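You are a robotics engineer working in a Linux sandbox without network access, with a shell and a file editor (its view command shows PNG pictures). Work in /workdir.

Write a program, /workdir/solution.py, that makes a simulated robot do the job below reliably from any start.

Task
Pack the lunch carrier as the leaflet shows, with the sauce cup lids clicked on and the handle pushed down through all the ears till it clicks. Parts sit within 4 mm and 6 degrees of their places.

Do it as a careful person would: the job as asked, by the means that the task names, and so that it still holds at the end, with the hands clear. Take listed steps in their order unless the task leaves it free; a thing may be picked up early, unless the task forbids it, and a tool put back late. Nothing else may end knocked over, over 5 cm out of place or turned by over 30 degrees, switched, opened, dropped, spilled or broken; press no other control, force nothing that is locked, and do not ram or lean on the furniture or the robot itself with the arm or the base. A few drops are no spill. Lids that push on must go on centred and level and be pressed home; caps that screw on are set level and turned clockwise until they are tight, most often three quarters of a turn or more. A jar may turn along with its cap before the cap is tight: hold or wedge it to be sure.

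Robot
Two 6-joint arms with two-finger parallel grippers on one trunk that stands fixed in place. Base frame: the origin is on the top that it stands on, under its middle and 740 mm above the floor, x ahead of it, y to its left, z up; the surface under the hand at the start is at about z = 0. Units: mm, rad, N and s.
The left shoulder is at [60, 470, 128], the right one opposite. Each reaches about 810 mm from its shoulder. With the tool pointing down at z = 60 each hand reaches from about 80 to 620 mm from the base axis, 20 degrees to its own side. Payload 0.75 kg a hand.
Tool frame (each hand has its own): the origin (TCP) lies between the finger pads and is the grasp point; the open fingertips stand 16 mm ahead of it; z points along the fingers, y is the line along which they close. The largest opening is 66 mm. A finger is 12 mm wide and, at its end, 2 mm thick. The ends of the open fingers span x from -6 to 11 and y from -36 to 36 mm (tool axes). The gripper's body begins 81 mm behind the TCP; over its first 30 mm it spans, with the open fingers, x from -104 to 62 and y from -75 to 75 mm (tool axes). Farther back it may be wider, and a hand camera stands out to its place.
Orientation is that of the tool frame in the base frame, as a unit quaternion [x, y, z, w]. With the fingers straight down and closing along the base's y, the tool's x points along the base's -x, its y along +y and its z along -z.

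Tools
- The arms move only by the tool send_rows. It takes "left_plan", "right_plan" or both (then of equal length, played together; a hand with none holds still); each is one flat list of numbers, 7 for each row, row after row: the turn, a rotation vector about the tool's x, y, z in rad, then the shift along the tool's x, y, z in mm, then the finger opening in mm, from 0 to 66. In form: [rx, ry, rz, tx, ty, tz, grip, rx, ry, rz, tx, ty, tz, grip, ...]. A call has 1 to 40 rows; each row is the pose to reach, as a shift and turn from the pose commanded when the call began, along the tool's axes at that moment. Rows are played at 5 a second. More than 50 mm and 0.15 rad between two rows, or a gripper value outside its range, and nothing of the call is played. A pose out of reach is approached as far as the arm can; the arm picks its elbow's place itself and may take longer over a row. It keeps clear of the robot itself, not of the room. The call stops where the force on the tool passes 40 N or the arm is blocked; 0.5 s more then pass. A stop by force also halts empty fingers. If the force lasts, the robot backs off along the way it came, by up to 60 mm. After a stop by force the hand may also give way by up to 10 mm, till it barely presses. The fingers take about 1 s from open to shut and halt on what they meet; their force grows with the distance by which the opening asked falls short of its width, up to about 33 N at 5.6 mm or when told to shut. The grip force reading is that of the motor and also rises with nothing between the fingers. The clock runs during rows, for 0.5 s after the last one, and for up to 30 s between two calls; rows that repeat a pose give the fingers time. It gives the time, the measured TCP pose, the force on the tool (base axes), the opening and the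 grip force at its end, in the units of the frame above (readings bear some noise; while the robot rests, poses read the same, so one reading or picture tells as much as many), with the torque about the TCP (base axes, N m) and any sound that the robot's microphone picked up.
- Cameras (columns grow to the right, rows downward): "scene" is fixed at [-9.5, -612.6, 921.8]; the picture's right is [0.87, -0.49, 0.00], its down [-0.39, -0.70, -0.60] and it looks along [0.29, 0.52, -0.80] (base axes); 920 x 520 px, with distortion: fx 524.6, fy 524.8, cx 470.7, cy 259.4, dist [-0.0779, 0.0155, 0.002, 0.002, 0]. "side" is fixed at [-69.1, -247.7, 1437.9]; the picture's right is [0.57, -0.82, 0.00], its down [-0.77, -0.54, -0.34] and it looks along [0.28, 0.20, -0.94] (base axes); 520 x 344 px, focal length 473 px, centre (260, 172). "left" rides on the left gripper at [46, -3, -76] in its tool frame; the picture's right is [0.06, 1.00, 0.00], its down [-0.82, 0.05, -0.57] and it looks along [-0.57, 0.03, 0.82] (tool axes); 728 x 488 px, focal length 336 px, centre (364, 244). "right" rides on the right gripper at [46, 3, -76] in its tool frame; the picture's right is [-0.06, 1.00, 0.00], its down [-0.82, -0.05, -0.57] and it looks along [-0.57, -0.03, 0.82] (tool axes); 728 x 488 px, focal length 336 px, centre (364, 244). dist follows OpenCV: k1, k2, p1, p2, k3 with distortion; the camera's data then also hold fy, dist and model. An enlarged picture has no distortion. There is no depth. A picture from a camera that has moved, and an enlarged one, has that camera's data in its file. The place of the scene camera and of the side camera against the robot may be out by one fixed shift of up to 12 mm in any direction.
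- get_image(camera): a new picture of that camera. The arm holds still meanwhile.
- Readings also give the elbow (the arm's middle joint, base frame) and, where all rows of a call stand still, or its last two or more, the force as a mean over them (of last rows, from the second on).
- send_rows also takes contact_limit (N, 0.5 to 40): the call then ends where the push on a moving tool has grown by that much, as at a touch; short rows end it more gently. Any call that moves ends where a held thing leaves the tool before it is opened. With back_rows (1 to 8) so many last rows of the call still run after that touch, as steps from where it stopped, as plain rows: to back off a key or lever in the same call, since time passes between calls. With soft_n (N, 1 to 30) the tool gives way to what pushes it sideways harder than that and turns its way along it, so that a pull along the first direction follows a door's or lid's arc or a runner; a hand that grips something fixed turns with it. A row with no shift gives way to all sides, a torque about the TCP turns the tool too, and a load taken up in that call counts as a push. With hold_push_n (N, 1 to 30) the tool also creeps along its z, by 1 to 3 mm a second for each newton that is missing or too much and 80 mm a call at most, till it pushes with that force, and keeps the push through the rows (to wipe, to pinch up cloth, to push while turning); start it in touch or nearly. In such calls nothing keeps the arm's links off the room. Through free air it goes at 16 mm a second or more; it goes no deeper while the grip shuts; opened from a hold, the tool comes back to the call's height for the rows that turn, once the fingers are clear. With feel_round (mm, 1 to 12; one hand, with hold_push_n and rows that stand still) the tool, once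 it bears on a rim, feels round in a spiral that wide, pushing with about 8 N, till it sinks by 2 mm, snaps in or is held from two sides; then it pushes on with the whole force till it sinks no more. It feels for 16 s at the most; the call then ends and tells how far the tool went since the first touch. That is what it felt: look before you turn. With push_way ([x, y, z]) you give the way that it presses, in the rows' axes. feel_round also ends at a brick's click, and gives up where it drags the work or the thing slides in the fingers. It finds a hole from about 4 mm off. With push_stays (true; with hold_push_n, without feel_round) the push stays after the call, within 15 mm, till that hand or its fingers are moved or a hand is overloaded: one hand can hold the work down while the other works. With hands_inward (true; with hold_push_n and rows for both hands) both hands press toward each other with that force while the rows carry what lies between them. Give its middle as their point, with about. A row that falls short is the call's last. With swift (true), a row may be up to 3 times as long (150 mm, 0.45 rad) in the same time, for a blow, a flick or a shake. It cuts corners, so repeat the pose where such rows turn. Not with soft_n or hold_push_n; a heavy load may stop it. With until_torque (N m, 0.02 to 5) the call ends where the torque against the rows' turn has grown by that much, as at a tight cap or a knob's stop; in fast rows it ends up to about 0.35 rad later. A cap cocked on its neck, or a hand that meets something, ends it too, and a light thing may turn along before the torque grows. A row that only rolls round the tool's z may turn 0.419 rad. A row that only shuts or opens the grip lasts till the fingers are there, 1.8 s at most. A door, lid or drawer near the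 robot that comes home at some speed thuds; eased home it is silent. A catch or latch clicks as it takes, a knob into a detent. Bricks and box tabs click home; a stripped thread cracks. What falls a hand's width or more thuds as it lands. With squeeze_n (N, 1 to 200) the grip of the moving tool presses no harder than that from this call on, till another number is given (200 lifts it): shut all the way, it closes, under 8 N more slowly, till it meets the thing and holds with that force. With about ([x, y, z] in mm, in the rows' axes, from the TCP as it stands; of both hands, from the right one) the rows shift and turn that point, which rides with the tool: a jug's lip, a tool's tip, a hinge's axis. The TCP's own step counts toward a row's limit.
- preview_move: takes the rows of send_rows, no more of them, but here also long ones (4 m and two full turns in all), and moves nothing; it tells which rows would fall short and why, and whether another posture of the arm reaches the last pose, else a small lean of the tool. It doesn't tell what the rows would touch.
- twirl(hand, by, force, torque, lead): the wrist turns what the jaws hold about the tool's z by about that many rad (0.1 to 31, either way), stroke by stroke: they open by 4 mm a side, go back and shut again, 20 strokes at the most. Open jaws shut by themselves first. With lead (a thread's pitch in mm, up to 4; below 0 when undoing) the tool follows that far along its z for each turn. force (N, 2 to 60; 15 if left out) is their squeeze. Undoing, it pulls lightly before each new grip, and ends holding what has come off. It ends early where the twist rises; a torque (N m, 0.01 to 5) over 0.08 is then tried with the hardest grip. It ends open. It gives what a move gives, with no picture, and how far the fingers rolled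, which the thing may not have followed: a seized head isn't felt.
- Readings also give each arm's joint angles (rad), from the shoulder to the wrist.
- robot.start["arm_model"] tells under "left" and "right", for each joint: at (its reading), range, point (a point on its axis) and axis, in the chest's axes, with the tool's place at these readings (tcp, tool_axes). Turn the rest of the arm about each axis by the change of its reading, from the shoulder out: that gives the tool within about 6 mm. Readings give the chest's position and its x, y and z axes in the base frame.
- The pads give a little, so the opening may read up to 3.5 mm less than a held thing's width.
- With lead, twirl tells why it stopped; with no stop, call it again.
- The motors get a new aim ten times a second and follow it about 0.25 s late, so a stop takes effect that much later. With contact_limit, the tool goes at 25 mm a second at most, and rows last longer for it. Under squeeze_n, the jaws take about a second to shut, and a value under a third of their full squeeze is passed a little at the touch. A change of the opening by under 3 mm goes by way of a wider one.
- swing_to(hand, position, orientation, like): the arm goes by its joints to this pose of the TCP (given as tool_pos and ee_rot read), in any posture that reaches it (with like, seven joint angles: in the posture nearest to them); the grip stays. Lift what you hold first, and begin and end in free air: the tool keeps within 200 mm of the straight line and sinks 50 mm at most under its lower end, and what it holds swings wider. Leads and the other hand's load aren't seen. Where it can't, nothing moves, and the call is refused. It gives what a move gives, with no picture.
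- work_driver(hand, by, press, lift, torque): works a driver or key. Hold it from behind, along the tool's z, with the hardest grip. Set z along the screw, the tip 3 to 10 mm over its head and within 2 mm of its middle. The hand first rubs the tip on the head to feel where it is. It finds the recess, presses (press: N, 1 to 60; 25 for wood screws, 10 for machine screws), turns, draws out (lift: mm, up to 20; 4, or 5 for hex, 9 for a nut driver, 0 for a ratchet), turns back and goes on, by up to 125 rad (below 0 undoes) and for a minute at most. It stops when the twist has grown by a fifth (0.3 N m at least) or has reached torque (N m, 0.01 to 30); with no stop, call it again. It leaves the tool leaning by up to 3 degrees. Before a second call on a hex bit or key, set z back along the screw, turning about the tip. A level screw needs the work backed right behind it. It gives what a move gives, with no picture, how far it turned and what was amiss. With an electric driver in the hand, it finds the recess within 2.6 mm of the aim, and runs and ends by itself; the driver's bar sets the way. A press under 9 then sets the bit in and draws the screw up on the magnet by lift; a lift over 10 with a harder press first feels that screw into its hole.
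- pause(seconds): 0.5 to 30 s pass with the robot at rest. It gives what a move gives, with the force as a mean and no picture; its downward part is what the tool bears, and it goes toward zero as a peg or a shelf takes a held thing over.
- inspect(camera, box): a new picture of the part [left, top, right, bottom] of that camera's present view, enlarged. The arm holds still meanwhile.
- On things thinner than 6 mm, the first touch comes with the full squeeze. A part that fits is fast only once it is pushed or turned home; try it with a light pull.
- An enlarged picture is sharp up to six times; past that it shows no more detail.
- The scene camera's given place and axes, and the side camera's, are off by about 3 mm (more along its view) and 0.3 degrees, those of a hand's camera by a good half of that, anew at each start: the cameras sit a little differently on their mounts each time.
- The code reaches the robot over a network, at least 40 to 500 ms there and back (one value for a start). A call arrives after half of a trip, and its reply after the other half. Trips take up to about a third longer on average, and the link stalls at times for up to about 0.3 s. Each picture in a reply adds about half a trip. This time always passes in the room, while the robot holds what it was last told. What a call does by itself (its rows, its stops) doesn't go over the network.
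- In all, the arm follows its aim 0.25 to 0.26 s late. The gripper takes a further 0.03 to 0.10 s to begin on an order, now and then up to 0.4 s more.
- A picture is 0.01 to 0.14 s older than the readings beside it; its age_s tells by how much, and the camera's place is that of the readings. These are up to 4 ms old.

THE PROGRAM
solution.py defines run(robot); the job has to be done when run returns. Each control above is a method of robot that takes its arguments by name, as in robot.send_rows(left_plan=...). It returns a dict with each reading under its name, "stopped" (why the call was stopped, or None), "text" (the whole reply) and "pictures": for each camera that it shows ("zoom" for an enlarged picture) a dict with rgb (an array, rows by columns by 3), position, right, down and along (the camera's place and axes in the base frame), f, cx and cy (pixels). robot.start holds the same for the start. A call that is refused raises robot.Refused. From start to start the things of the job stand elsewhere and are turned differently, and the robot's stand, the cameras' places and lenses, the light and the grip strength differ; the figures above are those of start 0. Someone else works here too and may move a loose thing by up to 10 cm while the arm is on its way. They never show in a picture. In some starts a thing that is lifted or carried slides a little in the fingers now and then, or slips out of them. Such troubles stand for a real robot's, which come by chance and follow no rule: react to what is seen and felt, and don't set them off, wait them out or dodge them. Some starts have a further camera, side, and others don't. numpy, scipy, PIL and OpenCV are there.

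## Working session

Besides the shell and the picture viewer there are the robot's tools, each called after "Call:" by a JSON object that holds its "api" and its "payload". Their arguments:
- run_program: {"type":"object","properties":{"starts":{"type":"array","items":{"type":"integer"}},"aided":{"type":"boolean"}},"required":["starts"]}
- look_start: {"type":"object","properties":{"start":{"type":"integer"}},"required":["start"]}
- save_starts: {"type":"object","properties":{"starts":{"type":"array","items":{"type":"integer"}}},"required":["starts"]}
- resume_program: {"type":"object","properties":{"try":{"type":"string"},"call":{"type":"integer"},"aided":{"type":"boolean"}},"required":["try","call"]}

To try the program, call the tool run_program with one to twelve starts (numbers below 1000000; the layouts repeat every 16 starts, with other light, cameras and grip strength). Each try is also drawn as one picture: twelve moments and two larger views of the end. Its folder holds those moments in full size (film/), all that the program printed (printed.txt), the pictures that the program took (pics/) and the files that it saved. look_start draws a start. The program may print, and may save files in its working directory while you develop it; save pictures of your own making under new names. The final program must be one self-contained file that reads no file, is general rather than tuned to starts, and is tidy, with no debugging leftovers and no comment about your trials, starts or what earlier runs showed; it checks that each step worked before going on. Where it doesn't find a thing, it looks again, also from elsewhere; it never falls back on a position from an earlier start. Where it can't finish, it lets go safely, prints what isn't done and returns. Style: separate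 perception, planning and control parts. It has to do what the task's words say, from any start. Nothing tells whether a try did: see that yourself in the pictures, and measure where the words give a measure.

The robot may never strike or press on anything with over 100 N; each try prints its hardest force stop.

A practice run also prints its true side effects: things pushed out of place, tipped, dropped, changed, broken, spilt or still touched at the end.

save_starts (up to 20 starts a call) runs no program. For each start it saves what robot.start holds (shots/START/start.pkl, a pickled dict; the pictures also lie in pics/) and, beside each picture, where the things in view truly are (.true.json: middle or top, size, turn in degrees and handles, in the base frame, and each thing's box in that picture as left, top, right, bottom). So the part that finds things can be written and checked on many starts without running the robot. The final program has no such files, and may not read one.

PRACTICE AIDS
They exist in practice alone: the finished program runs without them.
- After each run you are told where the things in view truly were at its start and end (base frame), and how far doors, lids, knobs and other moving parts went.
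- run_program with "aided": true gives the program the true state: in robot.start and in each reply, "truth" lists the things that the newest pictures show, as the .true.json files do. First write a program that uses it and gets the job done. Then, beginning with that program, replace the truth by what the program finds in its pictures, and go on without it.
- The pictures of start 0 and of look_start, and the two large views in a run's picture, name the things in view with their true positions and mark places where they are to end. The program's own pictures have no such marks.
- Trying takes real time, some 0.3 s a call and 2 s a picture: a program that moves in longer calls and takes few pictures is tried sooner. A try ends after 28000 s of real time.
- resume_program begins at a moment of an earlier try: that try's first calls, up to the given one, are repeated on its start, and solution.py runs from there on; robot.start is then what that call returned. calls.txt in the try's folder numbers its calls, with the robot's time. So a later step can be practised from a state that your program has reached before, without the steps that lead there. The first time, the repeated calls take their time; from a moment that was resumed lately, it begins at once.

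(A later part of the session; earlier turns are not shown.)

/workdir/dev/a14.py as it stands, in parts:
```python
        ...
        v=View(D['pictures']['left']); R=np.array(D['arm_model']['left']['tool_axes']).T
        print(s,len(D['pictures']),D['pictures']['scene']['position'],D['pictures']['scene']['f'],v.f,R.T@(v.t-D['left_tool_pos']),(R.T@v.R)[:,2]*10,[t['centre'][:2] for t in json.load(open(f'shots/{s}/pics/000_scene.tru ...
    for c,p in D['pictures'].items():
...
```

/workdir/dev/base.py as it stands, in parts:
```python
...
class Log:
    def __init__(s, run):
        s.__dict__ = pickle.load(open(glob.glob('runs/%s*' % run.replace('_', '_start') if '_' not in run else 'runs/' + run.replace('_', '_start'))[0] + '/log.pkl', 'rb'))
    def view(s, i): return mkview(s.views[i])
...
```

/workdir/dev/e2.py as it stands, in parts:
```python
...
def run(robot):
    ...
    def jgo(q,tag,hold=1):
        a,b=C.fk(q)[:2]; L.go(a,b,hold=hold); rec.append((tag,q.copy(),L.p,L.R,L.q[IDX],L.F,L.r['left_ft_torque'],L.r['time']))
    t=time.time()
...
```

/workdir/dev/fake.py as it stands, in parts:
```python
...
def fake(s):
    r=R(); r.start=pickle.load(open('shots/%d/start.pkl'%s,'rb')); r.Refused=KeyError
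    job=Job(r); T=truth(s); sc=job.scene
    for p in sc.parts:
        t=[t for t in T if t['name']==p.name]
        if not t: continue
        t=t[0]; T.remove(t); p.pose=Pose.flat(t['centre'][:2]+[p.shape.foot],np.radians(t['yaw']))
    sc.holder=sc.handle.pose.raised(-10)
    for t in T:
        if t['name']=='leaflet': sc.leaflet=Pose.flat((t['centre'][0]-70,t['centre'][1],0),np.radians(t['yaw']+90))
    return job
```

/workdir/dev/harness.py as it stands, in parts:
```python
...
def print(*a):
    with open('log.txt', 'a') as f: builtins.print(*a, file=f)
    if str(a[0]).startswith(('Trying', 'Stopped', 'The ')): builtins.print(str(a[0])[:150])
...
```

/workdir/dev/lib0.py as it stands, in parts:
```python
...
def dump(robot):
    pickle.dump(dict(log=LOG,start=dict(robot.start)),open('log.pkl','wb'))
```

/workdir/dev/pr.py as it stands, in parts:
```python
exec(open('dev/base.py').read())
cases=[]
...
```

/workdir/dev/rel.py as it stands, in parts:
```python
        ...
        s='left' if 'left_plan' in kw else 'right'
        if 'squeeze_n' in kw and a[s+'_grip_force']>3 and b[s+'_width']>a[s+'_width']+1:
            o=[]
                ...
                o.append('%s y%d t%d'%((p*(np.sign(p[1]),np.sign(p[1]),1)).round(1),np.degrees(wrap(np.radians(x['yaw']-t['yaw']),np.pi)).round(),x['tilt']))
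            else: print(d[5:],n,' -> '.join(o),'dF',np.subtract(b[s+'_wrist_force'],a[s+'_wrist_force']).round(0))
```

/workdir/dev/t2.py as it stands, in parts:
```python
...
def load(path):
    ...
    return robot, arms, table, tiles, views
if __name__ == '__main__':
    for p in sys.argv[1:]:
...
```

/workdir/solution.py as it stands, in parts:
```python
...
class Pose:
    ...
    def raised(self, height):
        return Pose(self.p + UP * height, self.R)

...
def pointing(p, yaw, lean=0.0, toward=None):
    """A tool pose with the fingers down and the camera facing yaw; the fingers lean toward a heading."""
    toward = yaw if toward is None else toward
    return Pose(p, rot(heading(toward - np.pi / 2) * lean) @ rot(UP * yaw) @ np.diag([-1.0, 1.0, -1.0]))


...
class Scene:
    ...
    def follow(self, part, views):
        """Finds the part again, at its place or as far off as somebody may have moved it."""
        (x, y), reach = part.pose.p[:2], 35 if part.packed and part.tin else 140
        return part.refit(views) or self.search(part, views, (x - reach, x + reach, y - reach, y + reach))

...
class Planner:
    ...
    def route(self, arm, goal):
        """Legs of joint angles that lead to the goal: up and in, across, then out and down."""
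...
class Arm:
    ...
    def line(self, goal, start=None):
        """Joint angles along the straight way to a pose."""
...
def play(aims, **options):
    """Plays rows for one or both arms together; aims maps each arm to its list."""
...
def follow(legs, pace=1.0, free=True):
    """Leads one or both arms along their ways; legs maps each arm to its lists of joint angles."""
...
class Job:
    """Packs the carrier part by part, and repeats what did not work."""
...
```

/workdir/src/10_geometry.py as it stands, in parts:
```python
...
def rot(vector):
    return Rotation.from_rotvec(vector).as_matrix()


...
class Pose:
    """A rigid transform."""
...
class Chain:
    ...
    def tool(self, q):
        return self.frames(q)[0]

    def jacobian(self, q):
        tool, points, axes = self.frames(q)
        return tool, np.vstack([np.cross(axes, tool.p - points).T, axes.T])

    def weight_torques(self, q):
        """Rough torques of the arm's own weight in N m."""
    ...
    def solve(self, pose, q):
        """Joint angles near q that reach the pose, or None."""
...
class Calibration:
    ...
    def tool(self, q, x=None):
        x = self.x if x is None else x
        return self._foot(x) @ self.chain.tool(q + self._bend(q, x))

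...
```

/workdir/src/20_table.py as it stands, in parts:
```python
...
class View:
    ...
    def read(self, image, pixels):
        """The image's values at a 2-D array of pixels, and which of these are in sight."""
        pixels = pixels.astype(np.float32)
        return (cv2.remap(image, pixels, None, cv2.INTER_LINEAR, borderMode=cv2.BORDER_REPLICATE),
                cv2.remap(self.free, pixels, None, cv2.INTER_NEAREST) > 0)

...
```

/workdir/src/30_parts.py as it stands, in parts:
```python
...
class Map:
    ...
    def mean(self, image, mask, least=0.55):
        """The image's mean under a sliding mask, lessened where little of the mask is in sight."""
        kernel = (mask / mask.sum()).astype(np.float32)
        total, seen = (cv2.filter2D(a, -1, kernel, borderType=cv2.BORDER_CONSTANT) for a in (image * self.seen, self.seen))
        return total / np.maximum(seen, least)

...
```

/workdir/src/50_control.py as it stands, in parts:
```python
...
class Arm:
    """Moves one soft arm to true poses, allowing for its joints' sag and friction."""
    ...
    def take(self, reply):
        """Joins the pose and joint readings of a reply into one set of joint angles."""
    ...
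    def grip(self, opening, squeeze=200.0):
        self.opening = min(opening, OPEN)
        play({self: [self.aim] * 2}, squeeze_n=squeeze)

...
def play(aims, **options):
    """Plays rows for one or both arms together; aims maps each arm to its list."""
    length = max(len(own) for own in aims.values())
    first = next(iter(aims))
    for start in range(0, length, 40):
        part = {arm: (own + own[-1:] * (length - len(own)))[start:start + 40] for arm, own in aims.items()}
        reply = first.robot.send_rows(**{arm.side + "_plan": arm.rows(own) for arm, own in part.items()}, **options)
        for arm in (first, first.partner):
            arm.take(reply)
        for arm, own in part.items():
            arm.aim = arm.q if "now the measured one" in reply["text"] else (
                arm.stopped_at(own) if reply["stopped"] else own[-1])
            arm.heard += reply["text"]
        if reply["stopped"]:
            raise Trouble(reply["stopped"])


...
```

View /workdir/view/a.png

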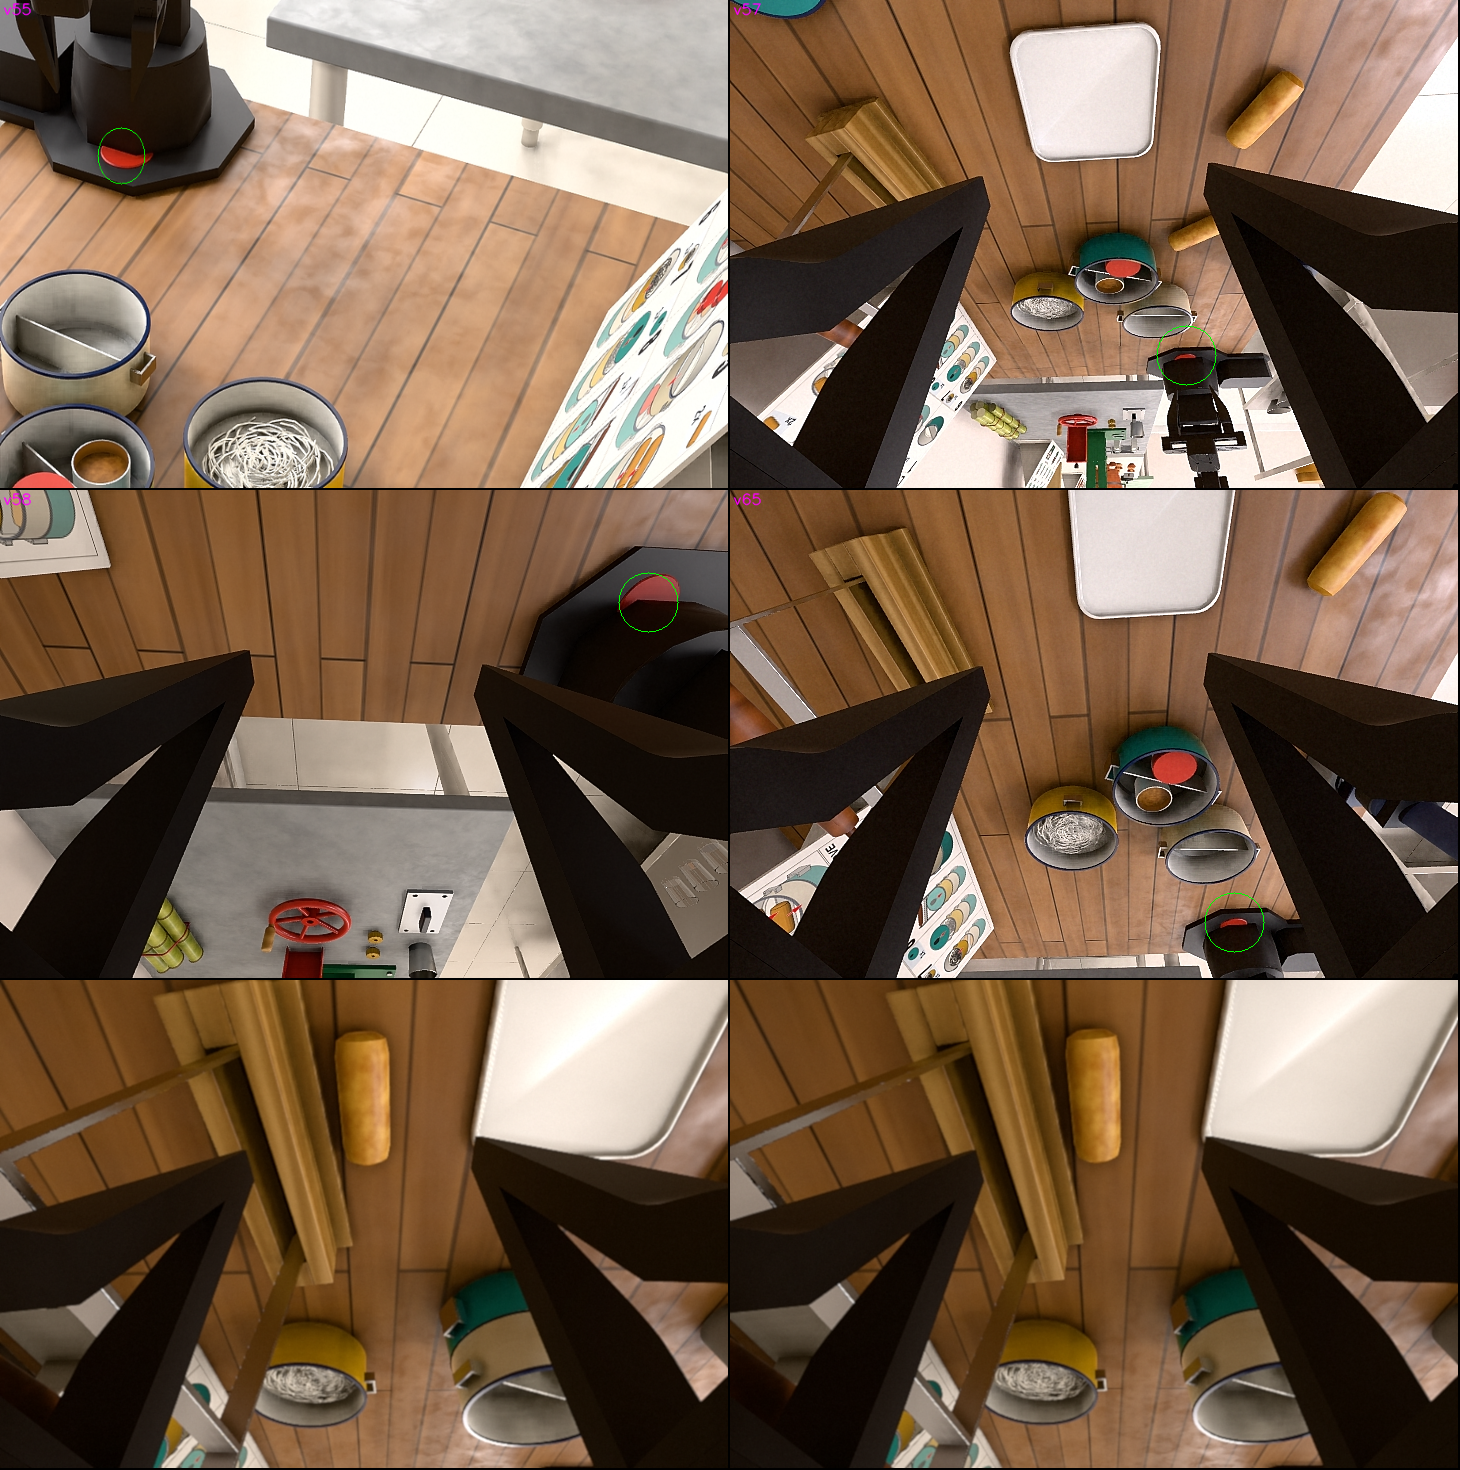

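```bash
cd /workdir && cat > dev/jl.py <<'E'
exec(open('dev/base.py').read())
def moves(d):
    s=int(d.split('start')[1]); L=pickle.load(open(d+'/log.pkl','rb'))['log']
    class R: pass
    r=R(); r.start=pickle.load(open('shots/%d/start.pkl'%s,'rb')); arms={k:Arm(r,k) for k in('left','right')}; out=[]; t=0
    for n,name,kw,rep in L:
        if 'time' not in rep or 'left_tool_pos' not in rep: continue
        for k,a in arms.items():
            q0=a.q; a.take(rep)
            if k+'_plan' in kw:
                rows=np.reshape(kw[k+'_plan'],(-1,7)); o=a.chain.tool(a.aim); aims=[a.aim]
                for w in rows: aims.append(a.chain.solve(o@Pose(w[3:6],rot(w[:3])),aims[-1]))
                a.aim=a.q if 'now the measured one' in rep['text'] else aims[-1]
                out.append(dict(n=n,side=k,q0=q0,q=a.q,aims=np.array(aims),dt=rep['time']-t,F=rep[k+'_wrist_force'],T=rep[k+'_ft_torque'],grip='squeeze_n' in kw,tau=a.chain.weight_torques(a.q),J=a.chain.jacobian(a.q)[1],gf=rep[k+'_grip_force']))
            elif out and out[-1]['side']==k and abs(a.q-q0).max()>0: out[-1]['later']=a.q
        t=rep['time']
    return out
if __name__=='__main__':
    np.set_printoptions(precision=1,formatter={'float':'{:5.1f}'.format})
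    for m in moves('runs/'+sys.argv[1].replace('_','_start')):
        if int(sys.argv[2])<=m['n']<=int(sys.argv[3]):
            A=m['aims']; k=len(A)//2 if len(A)>12 else 0
            print(m['n'],len(A)-1,'%.1f'%m['dt'],'aim last half',1e3*(A[-1]-A[k]),'dq',1e3*(m['q']-m['q0']),'lag',1e3*(m['q']-A[-1]))
E
python3 dev/jl.py 016_17 158 176; python3 dev/jl.py 016_14 106 115
```

```text
159 9 2.8 aim last half [ -2.2  12.2  88.5   1.3 -89.4  10.0] dq [ -1.3  17.6  61.9   2.3 -81.7  11.0] lag [  5.8  13.6   1.3   6.7   0.6  -1.0]
160 7 2.1 aim last half [ 11.4   9.0  30.1  -6.0 -39.3  -8.3] dq [  0.2   7.0  36.4  -1.8 -41.4  -6.8] lag [ -5.5  11.6   7.6  10.9  -1.5   0.5]
161 14 3.4 aim last half [ -0.0  31.2  34.4   0.0 -27.7  -0.0] dq [  1.1  -0.6   3.3 -14.5  -1.6   0.2] lag [ -4.4  11.3  14.8   2.1  -4.5   0.6]
162 14 3.4 aim last half [ -0.0  32.2  31.2   0.0 -26.4  -0.0] dq [  0.5   2.3 -12.1  16.2   6.8  -2.2] lag [ -3.9  11.9   8.2   6.3  -0.1  -1.5]
163 13 3.2 aim last half [ -0.0  21.5  25.2   0.0 -25.5  -0.0] dq [ -1.7  -1.8   2.2 -13.3  -4.8   4.9] lag [  4.4  11.0   6.7   1.9  -1.6  -1.3]
164 13 3.3 aim last half [ -0.0  21.9  25.6   0.0 -25.1  -0.0] dq [  1.2   4.1  -5.9   7.3   4.7   2.0] lag [ -5.7  13.7  -0.4   4.8   2.1   0.7]
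165 13 3.4 aim last half [ -0.0  21.1  27.6   0.0 -26.2  -0.0] dq [  2.0  -0.6  20.3  -5.3 -17.9  -2.2] lag [ -3.7  15.6  14.0   1.4 -12.6   2.8]
169 14 3.9 aim last half [ -0.0  30.6  34.2   0.0 -26.1  -0.0] dq [ -3.2  -3.7  -8.2  -0.9   4.9   2.8] lag [  5.0  13.8  10.2   2.9  -2.5  -1.1]
170 14 3.5 aim last half [ -0.0  31.1  33.5   0.0 -27.2  -0.0] dq [ -1.0   2.7  -4.3   0.2   3.9   3.8] lag [  4.0  15.5   6.9   3.0   3.2   2.7]
171 14 3.4 aim last half [ -0.0  30.0  34.6   0.0 -29.8  -0.0] dq [  3.2  -2.6   0.4  -1.4  -9.2  -1.6] lag [ -3.8  14.9   5.3   1.7  -1.4   5.0]
172 13 3.2 aim last half [ -0.0  20.8  26.5   0.0 -25.5  -0.0] dq [ -2.5  -0.1   0.1   0.3   5.3  -2.2] lag [  5.2  13.9   3.7   2.0   1.1   2.8]
176 7 2.6 aim last half [  0.0  15.4  22.7  -0.0 -35.2  -0.0] dq [ -0.3   0.3  13.6   1.7 -28.2  -0.4] lag [  4.8  -0.9  -5.0   3.7   8.2   2.4]
108 8 3.3 aim last half [  1.9  10.4  54.7  -3.7 -50.2   0.0] dq [  6.0  17.5  24.9  -6.2 -32.3  -1.5] lag [ -4.1  17.1  -2.3   5.1   8.6   2.9]
109 10 2.8 aim last half [-12.3  27.1  82.1  -0.0 -114.1  -0.0] dq [ -1.4  24.9  89.9  -1.6 -117.9  -2.2] lag [  6.8  14.9   5.5   3.6   4.8   0.7]
110 14 3.8 aim last half [ -0.0  31.0  34.2   0.0 -32.4  -0.0] dq [ -4.5  -4.4  10.0   0.4  -9.2   7.3] lag [  3.8  11.2  18.0   4.0  -4.2  -3.2]
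111 14 3.6 aim last half [ -0.0  33.3  31.0   0.0 -29.1  -0.0] dq [  2.2   2.5 -12.0   1.4   6.0  -8.5] lag [ -5.1   9.7  11.9   5.3  -4.1  -0.4]
115 6 2.9 aim last half [ -0.0  10.3  17.0  -0.0 -26.6   0.0] dq [  0.3   9.9  11.2   0.3 -25.1  -0.2] lag [ -4.4  10.0   7.5   5.2  -3.9  -0.5]
```

```bash
cd /workdir && cat > dev/x2.py <<'E'
import pickle
def run(robot):
    job=Job(robot); rng=np.random.default_rng(1); out=[]
    base={a:pointing((230,110*a.outward,150),np.pi/2*a.outward) for a in job.arms}
    follow({a:job.planner.route(a,base[a].raised(130)) for a in job.arms},pace=1.5)
    follow({a:[a.line(base[a])] for a in job.arms},pace=1.5)
    q0={a:a.aim for a in job.arms}
    for rep in range(6):
      for dist in (7,12,22):
        for prof in ('1','2','3','5','acc4','sin7'):
            d=dist*rng.uniform(.8,1.2)
            up={a:a.chain.solve(a.chain.tool(q0[a]).raised(d),q0[a])+rng.choice([-1,1],6)*rng.uniform(.011,.025,6)*(1,0,0,1,0,1) for a in job.arms}
            play({a:[q0[a]+(up[a]-q0[a])*s for s in (.5,1)] for a in job.arms})
            before={a:a.q for a in job.arms}
            sh={'acc4':[.15,.35,.65,1],'sin7':np.sin(np.linspace(0,np.pi/2,8)[1:])**2}.get(prof)
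            if sh is None: sh=np.linspace(0,1,int(prof)+1)[1:]
            play({a:[up[a]+(q0[a]-up[a])*s for s in sh] for a in job.arms})
            for a in job.arms: out.append((a.side,dist,prof,q0[a]-up[a],a.q-before[a],a.q-q0[a],before[a]-up[a]))
    pickle.dump(out,open('x2.pkl','wb'))
E
cat src/*.py dev/x2.py > solution.py
```

```text
(no output)
```

Call:
{"api": "run_program", "payload": {"starts": [17,14], "aided": true}}

```text
start 17: the program ran to its end; ended at 267 s after 218 calls; force stops 0; side effects: none; picture: runs/017_start17/film.png
truly, at the start (base frame, mm): teal tin middle [278.0, 42.0, 26.0], turned -99.0 degrees; cream tin middle [198.0, 241.0, 26.0], turned 113.0 degrees; yellow tin middle [372.0, 230.0, 26.0], turned 97.0 degrees; tin lid middle [429.0, -245.0, 17.0], turned 5.0 degrees; sauce cup middle [444.0, 401.0, 16.0], turned -25.0 degrees; spring roll middle [176.0, -303.0, 13.0], turned -54.0 degrees; sauce cup middle [516.0, 321.0, 16.0], turned 67.0 degrees; spring roll middle [118.0, -79.0, 13.0], turned 0.0 degrees; sauce cup lid middle [272.0, 392.0, 6.0], turned -132.0 degrees; sauce cup lid middle [407.0, 524.0, 6.0], turned -51.0 degrees; carrier handle middle [489.0, -66.0, 107.0], turned -67.0 degrees; leaflet middle [666.0, 274.0, 133.0], turned -88.0 degrees
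truly, at the end (base frame, mm): teal tin middle [278.0, 42.0, 26.0], turned -99.0 degrees; cream tin middle [198.0, 241.0, 26.0], turned 113.0 degrees; yellow tin middle [372.0, 230.0, 26.0], turned 97.0 degrees; tin lid middle [429.0, -245.0, 17.0], turned 5.0 degrees; sauce cup middle [444.0, 401.0, 16.0], turned -25.0 degrees; spring roll middle [176.0, -303.0, 13.0], turned -54.0 degrees; sauce cup middle [516.0, 321.0, 16.0], turned 67.0 degrees; spring roll middle [118.0, -79.0, 13.0], turned 0.0 degrees; sauce cup lid middle [272.0, 392.0, 6.0], turned -132.0 degrees; sauce cup lid middle [407.0, 524.0, 6.0], turned -51.0 degrees; carrier handle middle [489.0, -66.0, 107.0], turned -67.0 degrees; square dish middle [257.0, -145.0, 4.0], turned -90.0 degrees; handle holder middle [491.0, -65.0, 25.0], turned -67.0 degrees

start 14: the program ran to its end; ended at 302 s after 218 calls; force stops 0; side effects: none; picture: runs/017_start14/film.png
truly, at the start (base frame, mm): teal tin middle [227.0, -20.0, 26.0], turned 20.0 degrees; cream tin middle [171.0, 169.0, 26.0], turned -63.0 degrees; yellow tin middle [436.0, 87.0, 26.0], turned 157.0 degrees; tin lid middle [508.0, -342.0, 17.0], turned 11.0 degrees; sauce cup middle [386.0, 290.0, 16.0], turned 111.0 degrees; spring roll middle [90.0, -166.0, 13.0], turned -29.0 degrees; sauce cup middle [314.0, 219.0, 16.0], turned -99.0 degrees; spring roll middle [73.0, -243.0, 13.0], turned -171.0 degrees; sauce cup lid middle [298.0, 330.0, 6.0], turned 57.0 degrees; sauce cup lid middle [472.0, 259.0, 6.0], turned -13.0 degrees; carrier handle middle [457.0, -109.0, 107.0], turned -98.0 degrees; leaflet middle [658.0, 235.0, 133.0], turned -95.0 degrees; square dish middle [257.0, -195.0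, 4.0], turned -90.0 degrees
truly, at the end (base frame, mm): teal tin middle [227.0, -20.0, 26.0], turned 20.0 degrees; cream tin middle [171.0, 169.0, 26.0], turned -63.0 degrees; yellow tin middle [436.0, 87.0, 26.0], turned 157.0 degrees; tin lid middle [508.0, -342.0, 17.0], turned 11.0 degrees; sauce cup middle [386.0, 290.0, 16.0], turned 111.0 degrees; spring roll middle [90.0, -166.0, 13.0], turned -29.0 degrees; sauce cup middle [314.0, 219.0, 16.0], turned -99.0 degrees; spring roll middle [73.0, -243.0, 13.0], turned -171.0 degrees; sauce cup lid middle [298.0, 330.0, 6.0], turned 57.0 degrees; sauce cup lid middle [472.0, 259.0, 6.0], turned -13.0 degrees; carrier handle middle [457.0, -109.0, 107.0], turned -98.0 degrees; square dish middle [257.0, -195.0, 4.0], turned -90.0 degrees; handle holder middle [460.0, -110.0, 25.0], turned -98.0 degrees
```

```bash
cd /workdir && cat > dev/x2a.py <<'E'
import pickle,glob,sys,numpy as np
np.set_printoptions(formatter={'float':'{:5.1f}'.format},linewidth=200)
D=[(d[-2:]+o[0],)+o[1:] for d in sorted(glob.glob('runs/%s*'%sys.argv[1])) for o in pickle.load(open(d+'/x2.pkl','rb'))]
arms=sorted({o[0] for o in D})
for dist in dict.fromkeys(o[1] for o in D):
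  for prof in dict.fromkeys(o[2] for o in D):
    S=[];M=[]
    for a in arms:
        allx=[o for o in D if o[0]==a]; W=np.sign([o[3] for o in allx]); Lg=np.array([o[5] for o in allx])
        mid=np.array([(Lg[W[:,j]>0,j].mean()+Lg[W[:,j]<0,j].mean())/2 if j in(0,3,5) else 0 for j in range(6)])
        x=np.array([(o[5]-mid)*np.sign(o[3]) for o in allx if o[1]==dist and o[2]==prof])*1e3
        S.append(x.var(0,ddof=1)); M.append(x.mean(0))
    print('%3s %6s mean'%(dist,prof),np.mean(M,0),'sd',np.sqrt(np.mean(S,0)))
E
python3 dev/x2a.py 017
```

```text
  7      1 mean [ -6.7  12.0   3.6  -3.8  -0.8  -5.7] sd [  2.5   2.0   3.7   2.3   3.0   3.5]
  7      2 mean [ -7.1  12.6   3.6  -3.0  -1.2  -5.2] sd [  1.9   1.8   2.8   2.2   3.0   3.3]
  7      3 mean [ -6.2  12.7   3.5  -3.4  -0.4  -4.3] sd [  2.4   1.6   1.9   2.3   2.0   3.0]
  7      5 mean [ -6.1  12.9   3.9  -2.5  -1.2  -5.9] sd [  2.0   1.5   1.9   1.8   2.4   3.0]
  7   acc4 mean [ -5.0  13.0   3.4  -2.7   0.1  -6.6] sd [  1.9   1.2   2.4   2.4   2.6   3.2]
  7   sin7 mean [ -5.5  13.2   3.7  -3.5  -0.7  -6.9] sd [  1.6   1.1   2.4   1.9   2.7   2.5]
 12      1 mean [ -6.7  13.1   2.4  -3.1  -0.9  -5.0] sd [  1.9   1.2   4.1   1.9   3.8   2.7]
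 12      2 mean [ -6.2  13.1   2.6  -2.8  -0.8  -6.5] sd [  1.5   1.1   2.6   2.0   2.5   2.2]
 12      3 mean [ -6.2  13.0   3.2  -2.7  -0.3  -6.2] sd [  1.9   0.9   3.4   1.6   3.6   3.5]
 12      5 mean [ -5.6  13.0   3.8  -3.7   0.4  -6.5] sd [  2.0   0.9   2.9   2.0   2.9   3.1]
 12   acc4 mean [ -6.2  12.8   3.9  -3.4  -0.1  -6.2] sd [  1.7   0.8   3.2   2.2   2.6   2.4]
 12   sin7 mean [ -6.5  13.0   3.3  -3.1  -0.1  -6.0] sd [  1.6   0.9   3.1   1.9   2.9   2.4]
 22      1 mean [ -6.2  12.8   1.4  -2.9  -2.0  -5.9] sd [  2.8   1.2   3.1   2.2   2.9   3.2]
 22      2 mean [ -6.1  12.7   2.3  -2.6  -1.6  -5.0] sd [  1.5   1.3   3.0   2.0   2.4   2.7]
 22      3 mean [ -6.2  12.5   1.6  -3.0  -1.8  -4.7] sd [  2.5   1.8   5.0   2.4   4.1   3.3]
 22      5 mean [ -5.4  12.3   2.8  -3.0  -1.0  -6.3] sd [  1.9   1.9   2.6   2.1   2.5   2.6]
 22   acc4 mean [ -5.7  12.2   2.4  -3.2  -1.0  -5.8] sd [  1.7   1.8   2.9   2.0   2.9   2.7]
 22   sin7 mean [ -5.7  11.8   2.3  -3.2  -1.0  -5.5] sd [  2.0   1.5   2.8   2.2   2.9   3.0]
```

```bash
cd /workdir && cat > dev/x2b.py <<'E'
exec(open('dev/jl.py').read().split("if __name__")[0])
np.set_printoptions(formatter={'float':'{:5.2f}'.format},linewidth=200)
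for d in sorted(glob.glob('runs/017*')):
    M=moves(d)
    for side in('left','right'):
        D=[o for o in pickle.load(open(d+'/x2.pkl','rb')) if o[0]==side]; J=[m for m in M if m['side']==side][-1]['J']
        W=np.sign([o[3] for o in D]); Lg=np.array([o[5] for o in D]); U=np.array([o[6] for o in D]); Rs=Lg.copy(); Ru=U.copy()
        for j in range(6):
            for s in(-1,1):
                k=W[:,j]==s
                if k.any(): Rs[k,j]-=Lg[k,j].mean(); Ru[k,j]-=U[k,j].mean()
        X=Rs@J.T*(1,1,1,1e3,1e3,1e3); Y=Ru@J.T*(1,1,1,1e3,1e3,1e3)
        print(d,side,'joint sd',Rs.std(0)*1e3,'cart sd',X.std(0))
        print('  auto',np.array([np.corrcoef(X[1:,j],X[:-1,j])[0,1] for j in range(6)]),'with up',np.array([np.corrcoef(X[:,j],Y[:,j])[0,1] for j in range(6)]))
        if side=='left': print(np.c_[np.corrcoef(Rs.T),np.zeros(6),np.corrcoef(X.T)])
L=None
print(np.c_[Lg[:24]*1e3])
E
ls runs/017_start14; sed -i "s/    M=moves(d)/    job=None/; s/J=\[m for m in M if m\['side'\]==side\]\[-1\]\['J'\]/st=pickle.load(open('shots\/%s\/start.pkl'%d[-2:],'rb')); ch=Chain(st['arm_model'][side],np.array(st['chest position'])); o_=np.sign(ch.shoulder[1]); J=ch.jacobian(ch.posture(pointing((230,110*o_,150),np.pi\/2*o_)))[1]/" dev/x2b.py; python3 dev/x2b.py
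```

```text
calls.txt
film
film.png
pics
printed.txt
solution.py
x2.pkl
runs/017_start14 left joint sd [ 2.13  1.55  3.18  2.11  2.98  2.85] cart sd [ 0.74  0.64  0.99  2.38  2.14  2.19]
  auto [ 0.17  0.39  0.19  0.21  0.09  0.29] with up [ 0.17  0.48  0.16  0.10  0.16 -0.01]
[[ 1.00  0.04 -0.02 -0.50  0.08  0.66  0.00  1.00  0.05  0.16 -0.34 -0.19  0.09]
 [ 0.04  1.00 -0.24 -0.06 -0.06 -0.02  0.00  0.05  1.00 -0.36  0.55  0.35  0.14]
 [-0.02 -0.24  1.00  0.06 -0.66  0.06  0.00  0.16 -0.36  1.00 -0.44 -0.25 -0.07]
 [-0.50 -0.06  0.06  1.00 -0.03 -0.38  0.00 -0.34  0.55 -0.44  1.00  0.14 -0.07]
 [ 0.08 -0.06 -0.66 -0.03  1.00 -0.00  0.00 -0.19  0.35 -0.25  0.14  1.00  0.18]
 [ 0.66 -0.02  0.06 -0.38 -0.00  1.00  0.00  0.09  0.14 -0.07 -0.07  0.18  1.00]]
runs/017_start14 right joint sd [ 2.29  1.65  3.69  2.24  3.22  3.03] cart sd [ 0.79  0.69  1.16  2.46  2.20  2.38]
  auto [ 0.09  0.23  0.39  0.15 -0.02 -0.02] with up [ 0.31  0.41 -0.17  0.02  0.02 -0.03]
runs/017_start17 left joint sd [ 1.79  1.09  2.81  1.57  2.90  2.90] cart sd [ 0.58  0.53  0.86  2.04  1.62  2.39]
  auto [ 0.15  0.38  0.18  0.11 -0.04 -0.02] with up [ 0.12  0.38 -0.05  0.07 -0.02 -0.04]
[[ 1.00  0.11  0.04 -0.51 -0.10  0.58  0.00  1.00  0.20  0.22 -0.23 -0.05  0.11]
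 [ 0.11  1.00 -0.17 -0.16  0.03  0.10  0.00  0.20  1.00 -0.37  0.60  0.44 -0.07]
 [ 0.04 -0.17  1.00 -0.01 -0.75 -0.01  0.00  0.22 -0.37  1.00 -0.38 -0.13  0.03]
 [-0.51 -0.16 -0.01  1.00  0.04 -0.32  0.00 -0.23  0.60 -0.38  1.00  0.22 -0.16]
 [-0.10  0.03 -0.75  0.04  1.00 -0.11  0.00 -0.05  0.44 -0.13  0.22  1.00  0.05]
 [ 0.58  0.10 -0.01 -0.32 -0.11  1.00  0.00  0.11 -0.07  0.03 -0.16  0.05  1.00]]
runs/017_start17 right joint sd [ 1.83  1.04  2.63  2.28  2.58  2.84] cart sd [ 0.58  0.52  0.77  2.06  2.28  2.30]
  auto [ 0.32  0.14  0.16  0.17  0.12  0.09] with up [ 0.13  0.11  0.01 -0.03 -0.06  0.06]
[[ 3.07  9.30  3.20 11.63 -0.44 -9.90]
 [-6.28  9.64  2.78  6.64 -0.48 -3.20]
 [-5.44  9.92  0.59  6.80 -0.15  5.88]
 [ 3.51 10.70  1.48  8.74  3.56  2.20]
 [ 1.89 11.05 -0.86  7.70  2.85 -12.94]
 [-9.61 11.38  0.05 13.60  1.51 -14.80]
 [-9.09 10.64  1.88  5.12 -1.25 -6.06]
 [-10.75 10.84  0.91 12.38  3.00 -3.21]
 [-11.12 10.99  1.39 10.01  1.39 -2.43]
 [ 4.31 10.81  1.04  4.35  1.43  0.45]
 [-7.40 10.88  4.65  4.76  1.75  7.34]
 [-6.90 11.01 -2.38  0.13  5.65  5.88]
 [-9.55 11.18  2.53  4.48 -1.35 -8.36]
 [-9.46 11.01 -2.09  7.88  5.70 -11.47]
 [ 1.68 11.09  5.76 12.59 -0.86 -12.54]
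 [ 1.58  8.19  5.91  3.58 -1.78  1.99]
 [ 3.61  8.85  4.38 12.45 -1.39  2.01]
 [-6.75  9.03  2.33  4.69 -1.71  4.18]
 [-6.72  9.30  2.93  3.12  1.64 -9.75]
 [-9.09 11.38  3.19  6.76  1.92 -9.84]
 [-8.69 12.20  2.56 10.36  3.67 -7.73]
 [-8.63 11.92  3.59  8.30  1.55 -7.59]
 [ 2.80 12.19 -0.03  5.07  2.39 -11.81]
 [ 3.13 12.38  4.69  8.07  1.75 -8.21]]
```

```bash
cd /workdir && wc -l src/*.py dev/harness.py && cat src/00_head.py src/05_sizes.py src/10_geometry.py
```

```text
   14 src/00_head.py
    9 src/05_sizes.py
  235 src/10_geometry.py
  242 src/20_table.py
  415 src/30_parts.py
  205 src/35_scene.py
  188 src/40_plan.py
  215 src/50_control.py
  329 src/60_job.py
  101 dev/harness.py
 1953 total
"""Packs the lunch carrier in the leaflet's order with two soft, roughly calibrated arms.

The seams of the table top serve as a ruler: every hand picture is registered to them, which
calibrates the arms as they work. Each part is looked at before it is gripped, in the hand and
after it is set down, and a step is repeated where it did not work.

Parts: geometry, perception, planning, control, the job. Units: mm, rad, N.
"""
import copy

import cv2
import numpy as np
from scipy.spatial.transform import Rotation

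# The table and the gripper.
PLANK = 45.0
TABLE_AREA = (-60, 800, -750, 650)
WORK_AREA = (0, 600, -600, 600)
TIP = 16.0
OPEN = 66.0
FINGER_SECTIONS = [(16, (-1.5, 8.5), (0, 2)), (0, (-7, 12), (1.4, 10)), (-16, (-13, 15.5), (2.8, 17.5)),
                   (-36, (-20, 21), (4.5, 26.5)), (-48, (-25, 30), (6, 29.5)), (-62, (-25, 30), (7, 31))]


# ======================================================================================
# Geometry
# ======================================================================================

UP = np.array([0.0, 0.0, 1.0])


class Trouble(Exception):
    """A step did not work."""


def rot(vector):
    return Rotation.from_rotvec(vector).as_matrix()


def rotvec(matrix):
    return Rotation.from_matrix(matrix).as_rotvec()


def unit(v):
    return v / np.maximum(np.linalg.norm(v, axis=-1, keepdims=True), 1e-9)


def wrap(x, period=2 * np.pi):
    return (x + period / 2) % period - period / 2


def heading(angle):
    return np.stack([np.cos(angle), np.sin(angle), 0.0 * angle], -1)


class Pose:
    """A rigid transform."""

    def __init__(self, p=(0, 0, 0), R=np.eye(3)):
        self.p = np.array(p, float)
        self.R = np.array(R, float)

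    @staticmethod
    def flat(p, yaw=0.0):
        return Pose(p, rot(UP * yaw))

    def __matmul__(self, other):
        if isinstance(other, Pose):
            return Pose(self.p + self.R @ other.p, self.R @ other.R)
        return np.asarray(other, float) @ self.R.T + self.p

    @property
    def inv(self):
        return Pose(-self.p @ self.R, self.R.T)

    @property
    def yaw(self):
        return np.arctan2(self.R[1, 0], self.R[0, 0])

    @property
    def tilt(self):
        return np.arccos(np.clip(self.R[2, 2], -1, 1))

    def raised(self, height):
        return Pose(self.p + UP * height, self.R)

    def backed(self, distance):
        return self @ Pose(-UP * distance)

    def turned(self, angle):
        return Pose(self.p, self.R @ rot(UP * angle))

    def moved(self, twist):
        """Shifted by twist[:3] and turned about its own origin by twist[3:], in world axes."""
        return Pose(self.p + twist[:3], rot(twist[3:]) @ self.R)

    def twist_to(self, other):
        return np.r_[other.p - self.p, rotvec(other.R @ self.R.T)]


def pointing(p, yaw, lean=0.0, toward=None):
    """A tool pose with the fingers down and the camera facing yaw; the fingers lean toward a heading."""
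    toward = yaw if toward is None else toward
    return Pose(p, rot(heading(toward - np.pi / 2) * lean) @ rot(UP * yaw) @ np.diag([-1.0, 1.0, -1.0]))


def gap(a, b):
    """Distance of two poses seen from above."""
    return float(np.hypot(*(a.p - b.p)[:2]))


def robust_solve(residuals, x, prior, scales):
    """Least squares that ignores outliers; prior is the information matrix about x = 0.

    Gives the solution and the information that the residuals hold about it."""
    x = np.array(x, float)
    for scale in scales:
        r = residuals(x)
        J = np.stack([(residuals(x + d) - r) / 1e-5 for d in 1e-5 * np.eye(len(x))], 1)
        weighted = J.T / (scale * (1 + (r / scale) ** 2 / 4)) ** 2
        info = weighted @ J
        x -= np.linalg.solve(info + prior, weighted @ r + prior @ x)
    return x, info


class Chain:
    """The nominal kinematics of one arm."""

    JOINTS = [0, 1, 3, 4, 5, 6]

    def __init__(self, model, chest):
        self.at = np.array(model["at"])[self.JOINTS]
        self.limits = np.array(model["range"])[self.JOINTS]
        self.points = np.array(model["point"])[self.JOINTS] + chest
        self.axes = unit(np.array(model["axis"])[self.JOINTS])
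        self.home = Pose(np.add(model["tcp"], chest), rot(rotvec(np.transpose(model["tool_axes"]))))
        self.shoulder = self.points[1]

    def frames(self, q):
        """The tool's pose, and a point and the direction of each joint's axis."""
        link, points, axes = Pose(), [], []
        for point, axis, turn in zip(self.points, self.axes, rot(self.axes * (q - self.at)[:, None])):
            points.append(link @ point)
            axes.append(link.R @ axis)
            link = link @ Pose(point - turn @ point, turn)
        return link @ self.home, np.array(points), np.array(axes)

    def tool(self, q):
        return self.frames(q)[0]

    def jacobian(self, q):
        tool, points, axes = self.frames(q)
        return tool, np.vstack([np.cross(axes, tool.p - points).T, axes.T])

    def weight_torques(self, q):
        """Rough torques of the arm's own weight in N m."""
        tool, points, axes = self.frames(q)
        centres = np.array([points[0], 0.3 * points[1] + 0.7 * points[2], (points[2] + points[3]) / 2,
                            (points[3] + points[4]) / 2, tool @ (0, 0, -160), tool @ (-10, 0, -100)])
        newtons = np.triu(np.tile([0.0, 7.8, 3.1, 4.0, 1.2, 5.9], (6, 1)))
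        levers = newtons @ centres - newtons.sum(1)[:, None] * points
        return (axes * np.cross(UP, levers)).sum(1) / 1000

    def solve(self, pose, q):
        """Joint angles near q that reach the pose, or None."""
        q = np.array(q, float)
        for _ in range(25):
            tool, J = self.jacobian(q)
            step = np.linalg.lstsq(J, tool.twist_to(pose), rcond=None)[0]
            size = np.abs(step).max()
            q += step * min(1.0, 0.5 / max(size, 1e-9))
            if size < 1e-4:
                return q
        return None

    def posture(self, pose):
        """Joint angles with the elbow up and the wrist unflipped that reach the pose, or None."""
        wrist = pose @ (self.home.inv @ self.points[4]) - self.shoulder
        if np.linalg.norm(wrist) > np.linalg.norm(np.diff(self.points[[1, 2, 4]], axis=0), axis=1).sum() - 8:
            return None
        at_home = self.points[4] - self.shoulder
        swing = np.arctan2(wrist[1], wrist[0]) - np.arctan2(at_home[1], at_home[0])
        q = np.array([self.at[0] + swing * self.axes[0, 2], 0.0, 1.7, 0.0, 1.3, 0.0])
        tool, _, axes = self.frames(q)
        q[5] = np.arctan2(axes[5] @ np.cross(tool.R[:, 0], pose.R[:, 0]), tool.R[:, 0] @ pose.R[:, 0])
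        q = self.solve(pose, q)
        return None if q is None or self.margin(wrap(q)) < 0.05 else wrap(q)

    def margin(self, q):
        return min((q - self.limits[:, 0]).min(), (self.limits[:, 1] - q).min())


class Calibration:
    """Where an arm's tool and camera truly are, learnt from registered pictures.

    Unknowns, six each: joint offsets, joint sag, the camera's mount and the arm's foot."""

    SPREAD = np.r_[0.015, 0.015, 0.015, 0.05, 0.05, 0.05, 1e-6, 0.001, 0.001, 0.01, 0.01, 0.01,
                   1.7, 1.7, 1.7, 0.005, 0.005, 0.005, 10, 10, 4, 0.008, 0.008, 0.008]
    NOISE = np.diag(np.r_[[0.2] * 3, [0.0008] * 3] ** 2)

    def __init__(self, chain, mount):
        self.chain = chain
        self.given_mount = mount
        self.x = np.zeros(24)
        self.covariance = np.diag(self.SPREAD ** 2)
        self.fixes = []

    def _foot(self, x):
        return Pose(self.chain.points[0]).moved(x[18:]) @ Pose(-self.chain.points[0])

    def _bend(self, q, x):
        return x[:6] + x[6:12] * self.chain.weight_torques(q)

    def mount(self, x=None):
        return self.given_mount.moved((self.x if x is None else x)[12:18])

    def tool(self, q, x=None):
        x = self.x if x is None else x
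        return self._foot(x) @ self.chain.tool(q + self._bend(q, x))

    def joints(self, pose, near=None):
        """The joint readings at which the tool truly has this pose, or None."""
        local = self._foot(self.x).inv @ pose
        q = self.chain.posture(local) if near is None else self.chain.solve(local, near + self.x[:6])
        return None if q is None else q - self._bend(q - self._bend(q - self.x[:6], self.x), self.x)

    def _camera_and_slope(self, q):
        camera = self.tool(q) @ self.mount()
        tried = [self.x + d for d in np.diag(self.SPREAD * 1e-3)]
        slope = np.stack([camera.twist_to(self.tool(q, x) @ self.mount(x)) for x in tried], 1)
        return camera, slope / (self.SPREAD * 1e-3)

    def expect_camera(self, q):
        """The camera's pose and its covariance."""
        camera, slope = self._camera_and_slope(q)
        return camera, slope @ self.covariance @ slope.T + 4 * self.NOISE

    def learn(self, q, camera, covariance):
        """Takes in that the camera was seen at this pose while the joints read q."""
        self.fixes.append({"q": q, "camera": camera, "info": np.linalg.inv(covariance + self.NOISE)})
        early = len(self.fixes) <= 8
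        for _ in range(2 if early else 1):
            for fix in self.fixes if early else self.fixes[-1:]:
                expected, fix["slope"] = self._camera_and_slope(fix["q"])
                fix["value"] = expected.twist_to(fix["camera"]) + fix["slope"] @ self.x
            weights = np.ones(len(self.fixes))
            for _ in range(4):
                info, pull = np.diag(self.SPREAD ** -2.0), np.zeros(24)
                for weight, fix in zip(weights, self.fixes):
                    gain = weight * fix["slope"].T @ fix["info"]
                    info += gain @ fix["slope"]
                    pull += gain @ fix["value"]
                self.covariance = np.linalg.inv(info)
                self.x = self.covariance @ pull
                misses = [fix["value"] - fix["slope"] @ self.x for fix in self.fixes]
                weights = [1 / (1 + m @ fix["info"] @ m / 25) for m, fix in zip(misses, self.fixes)]
```

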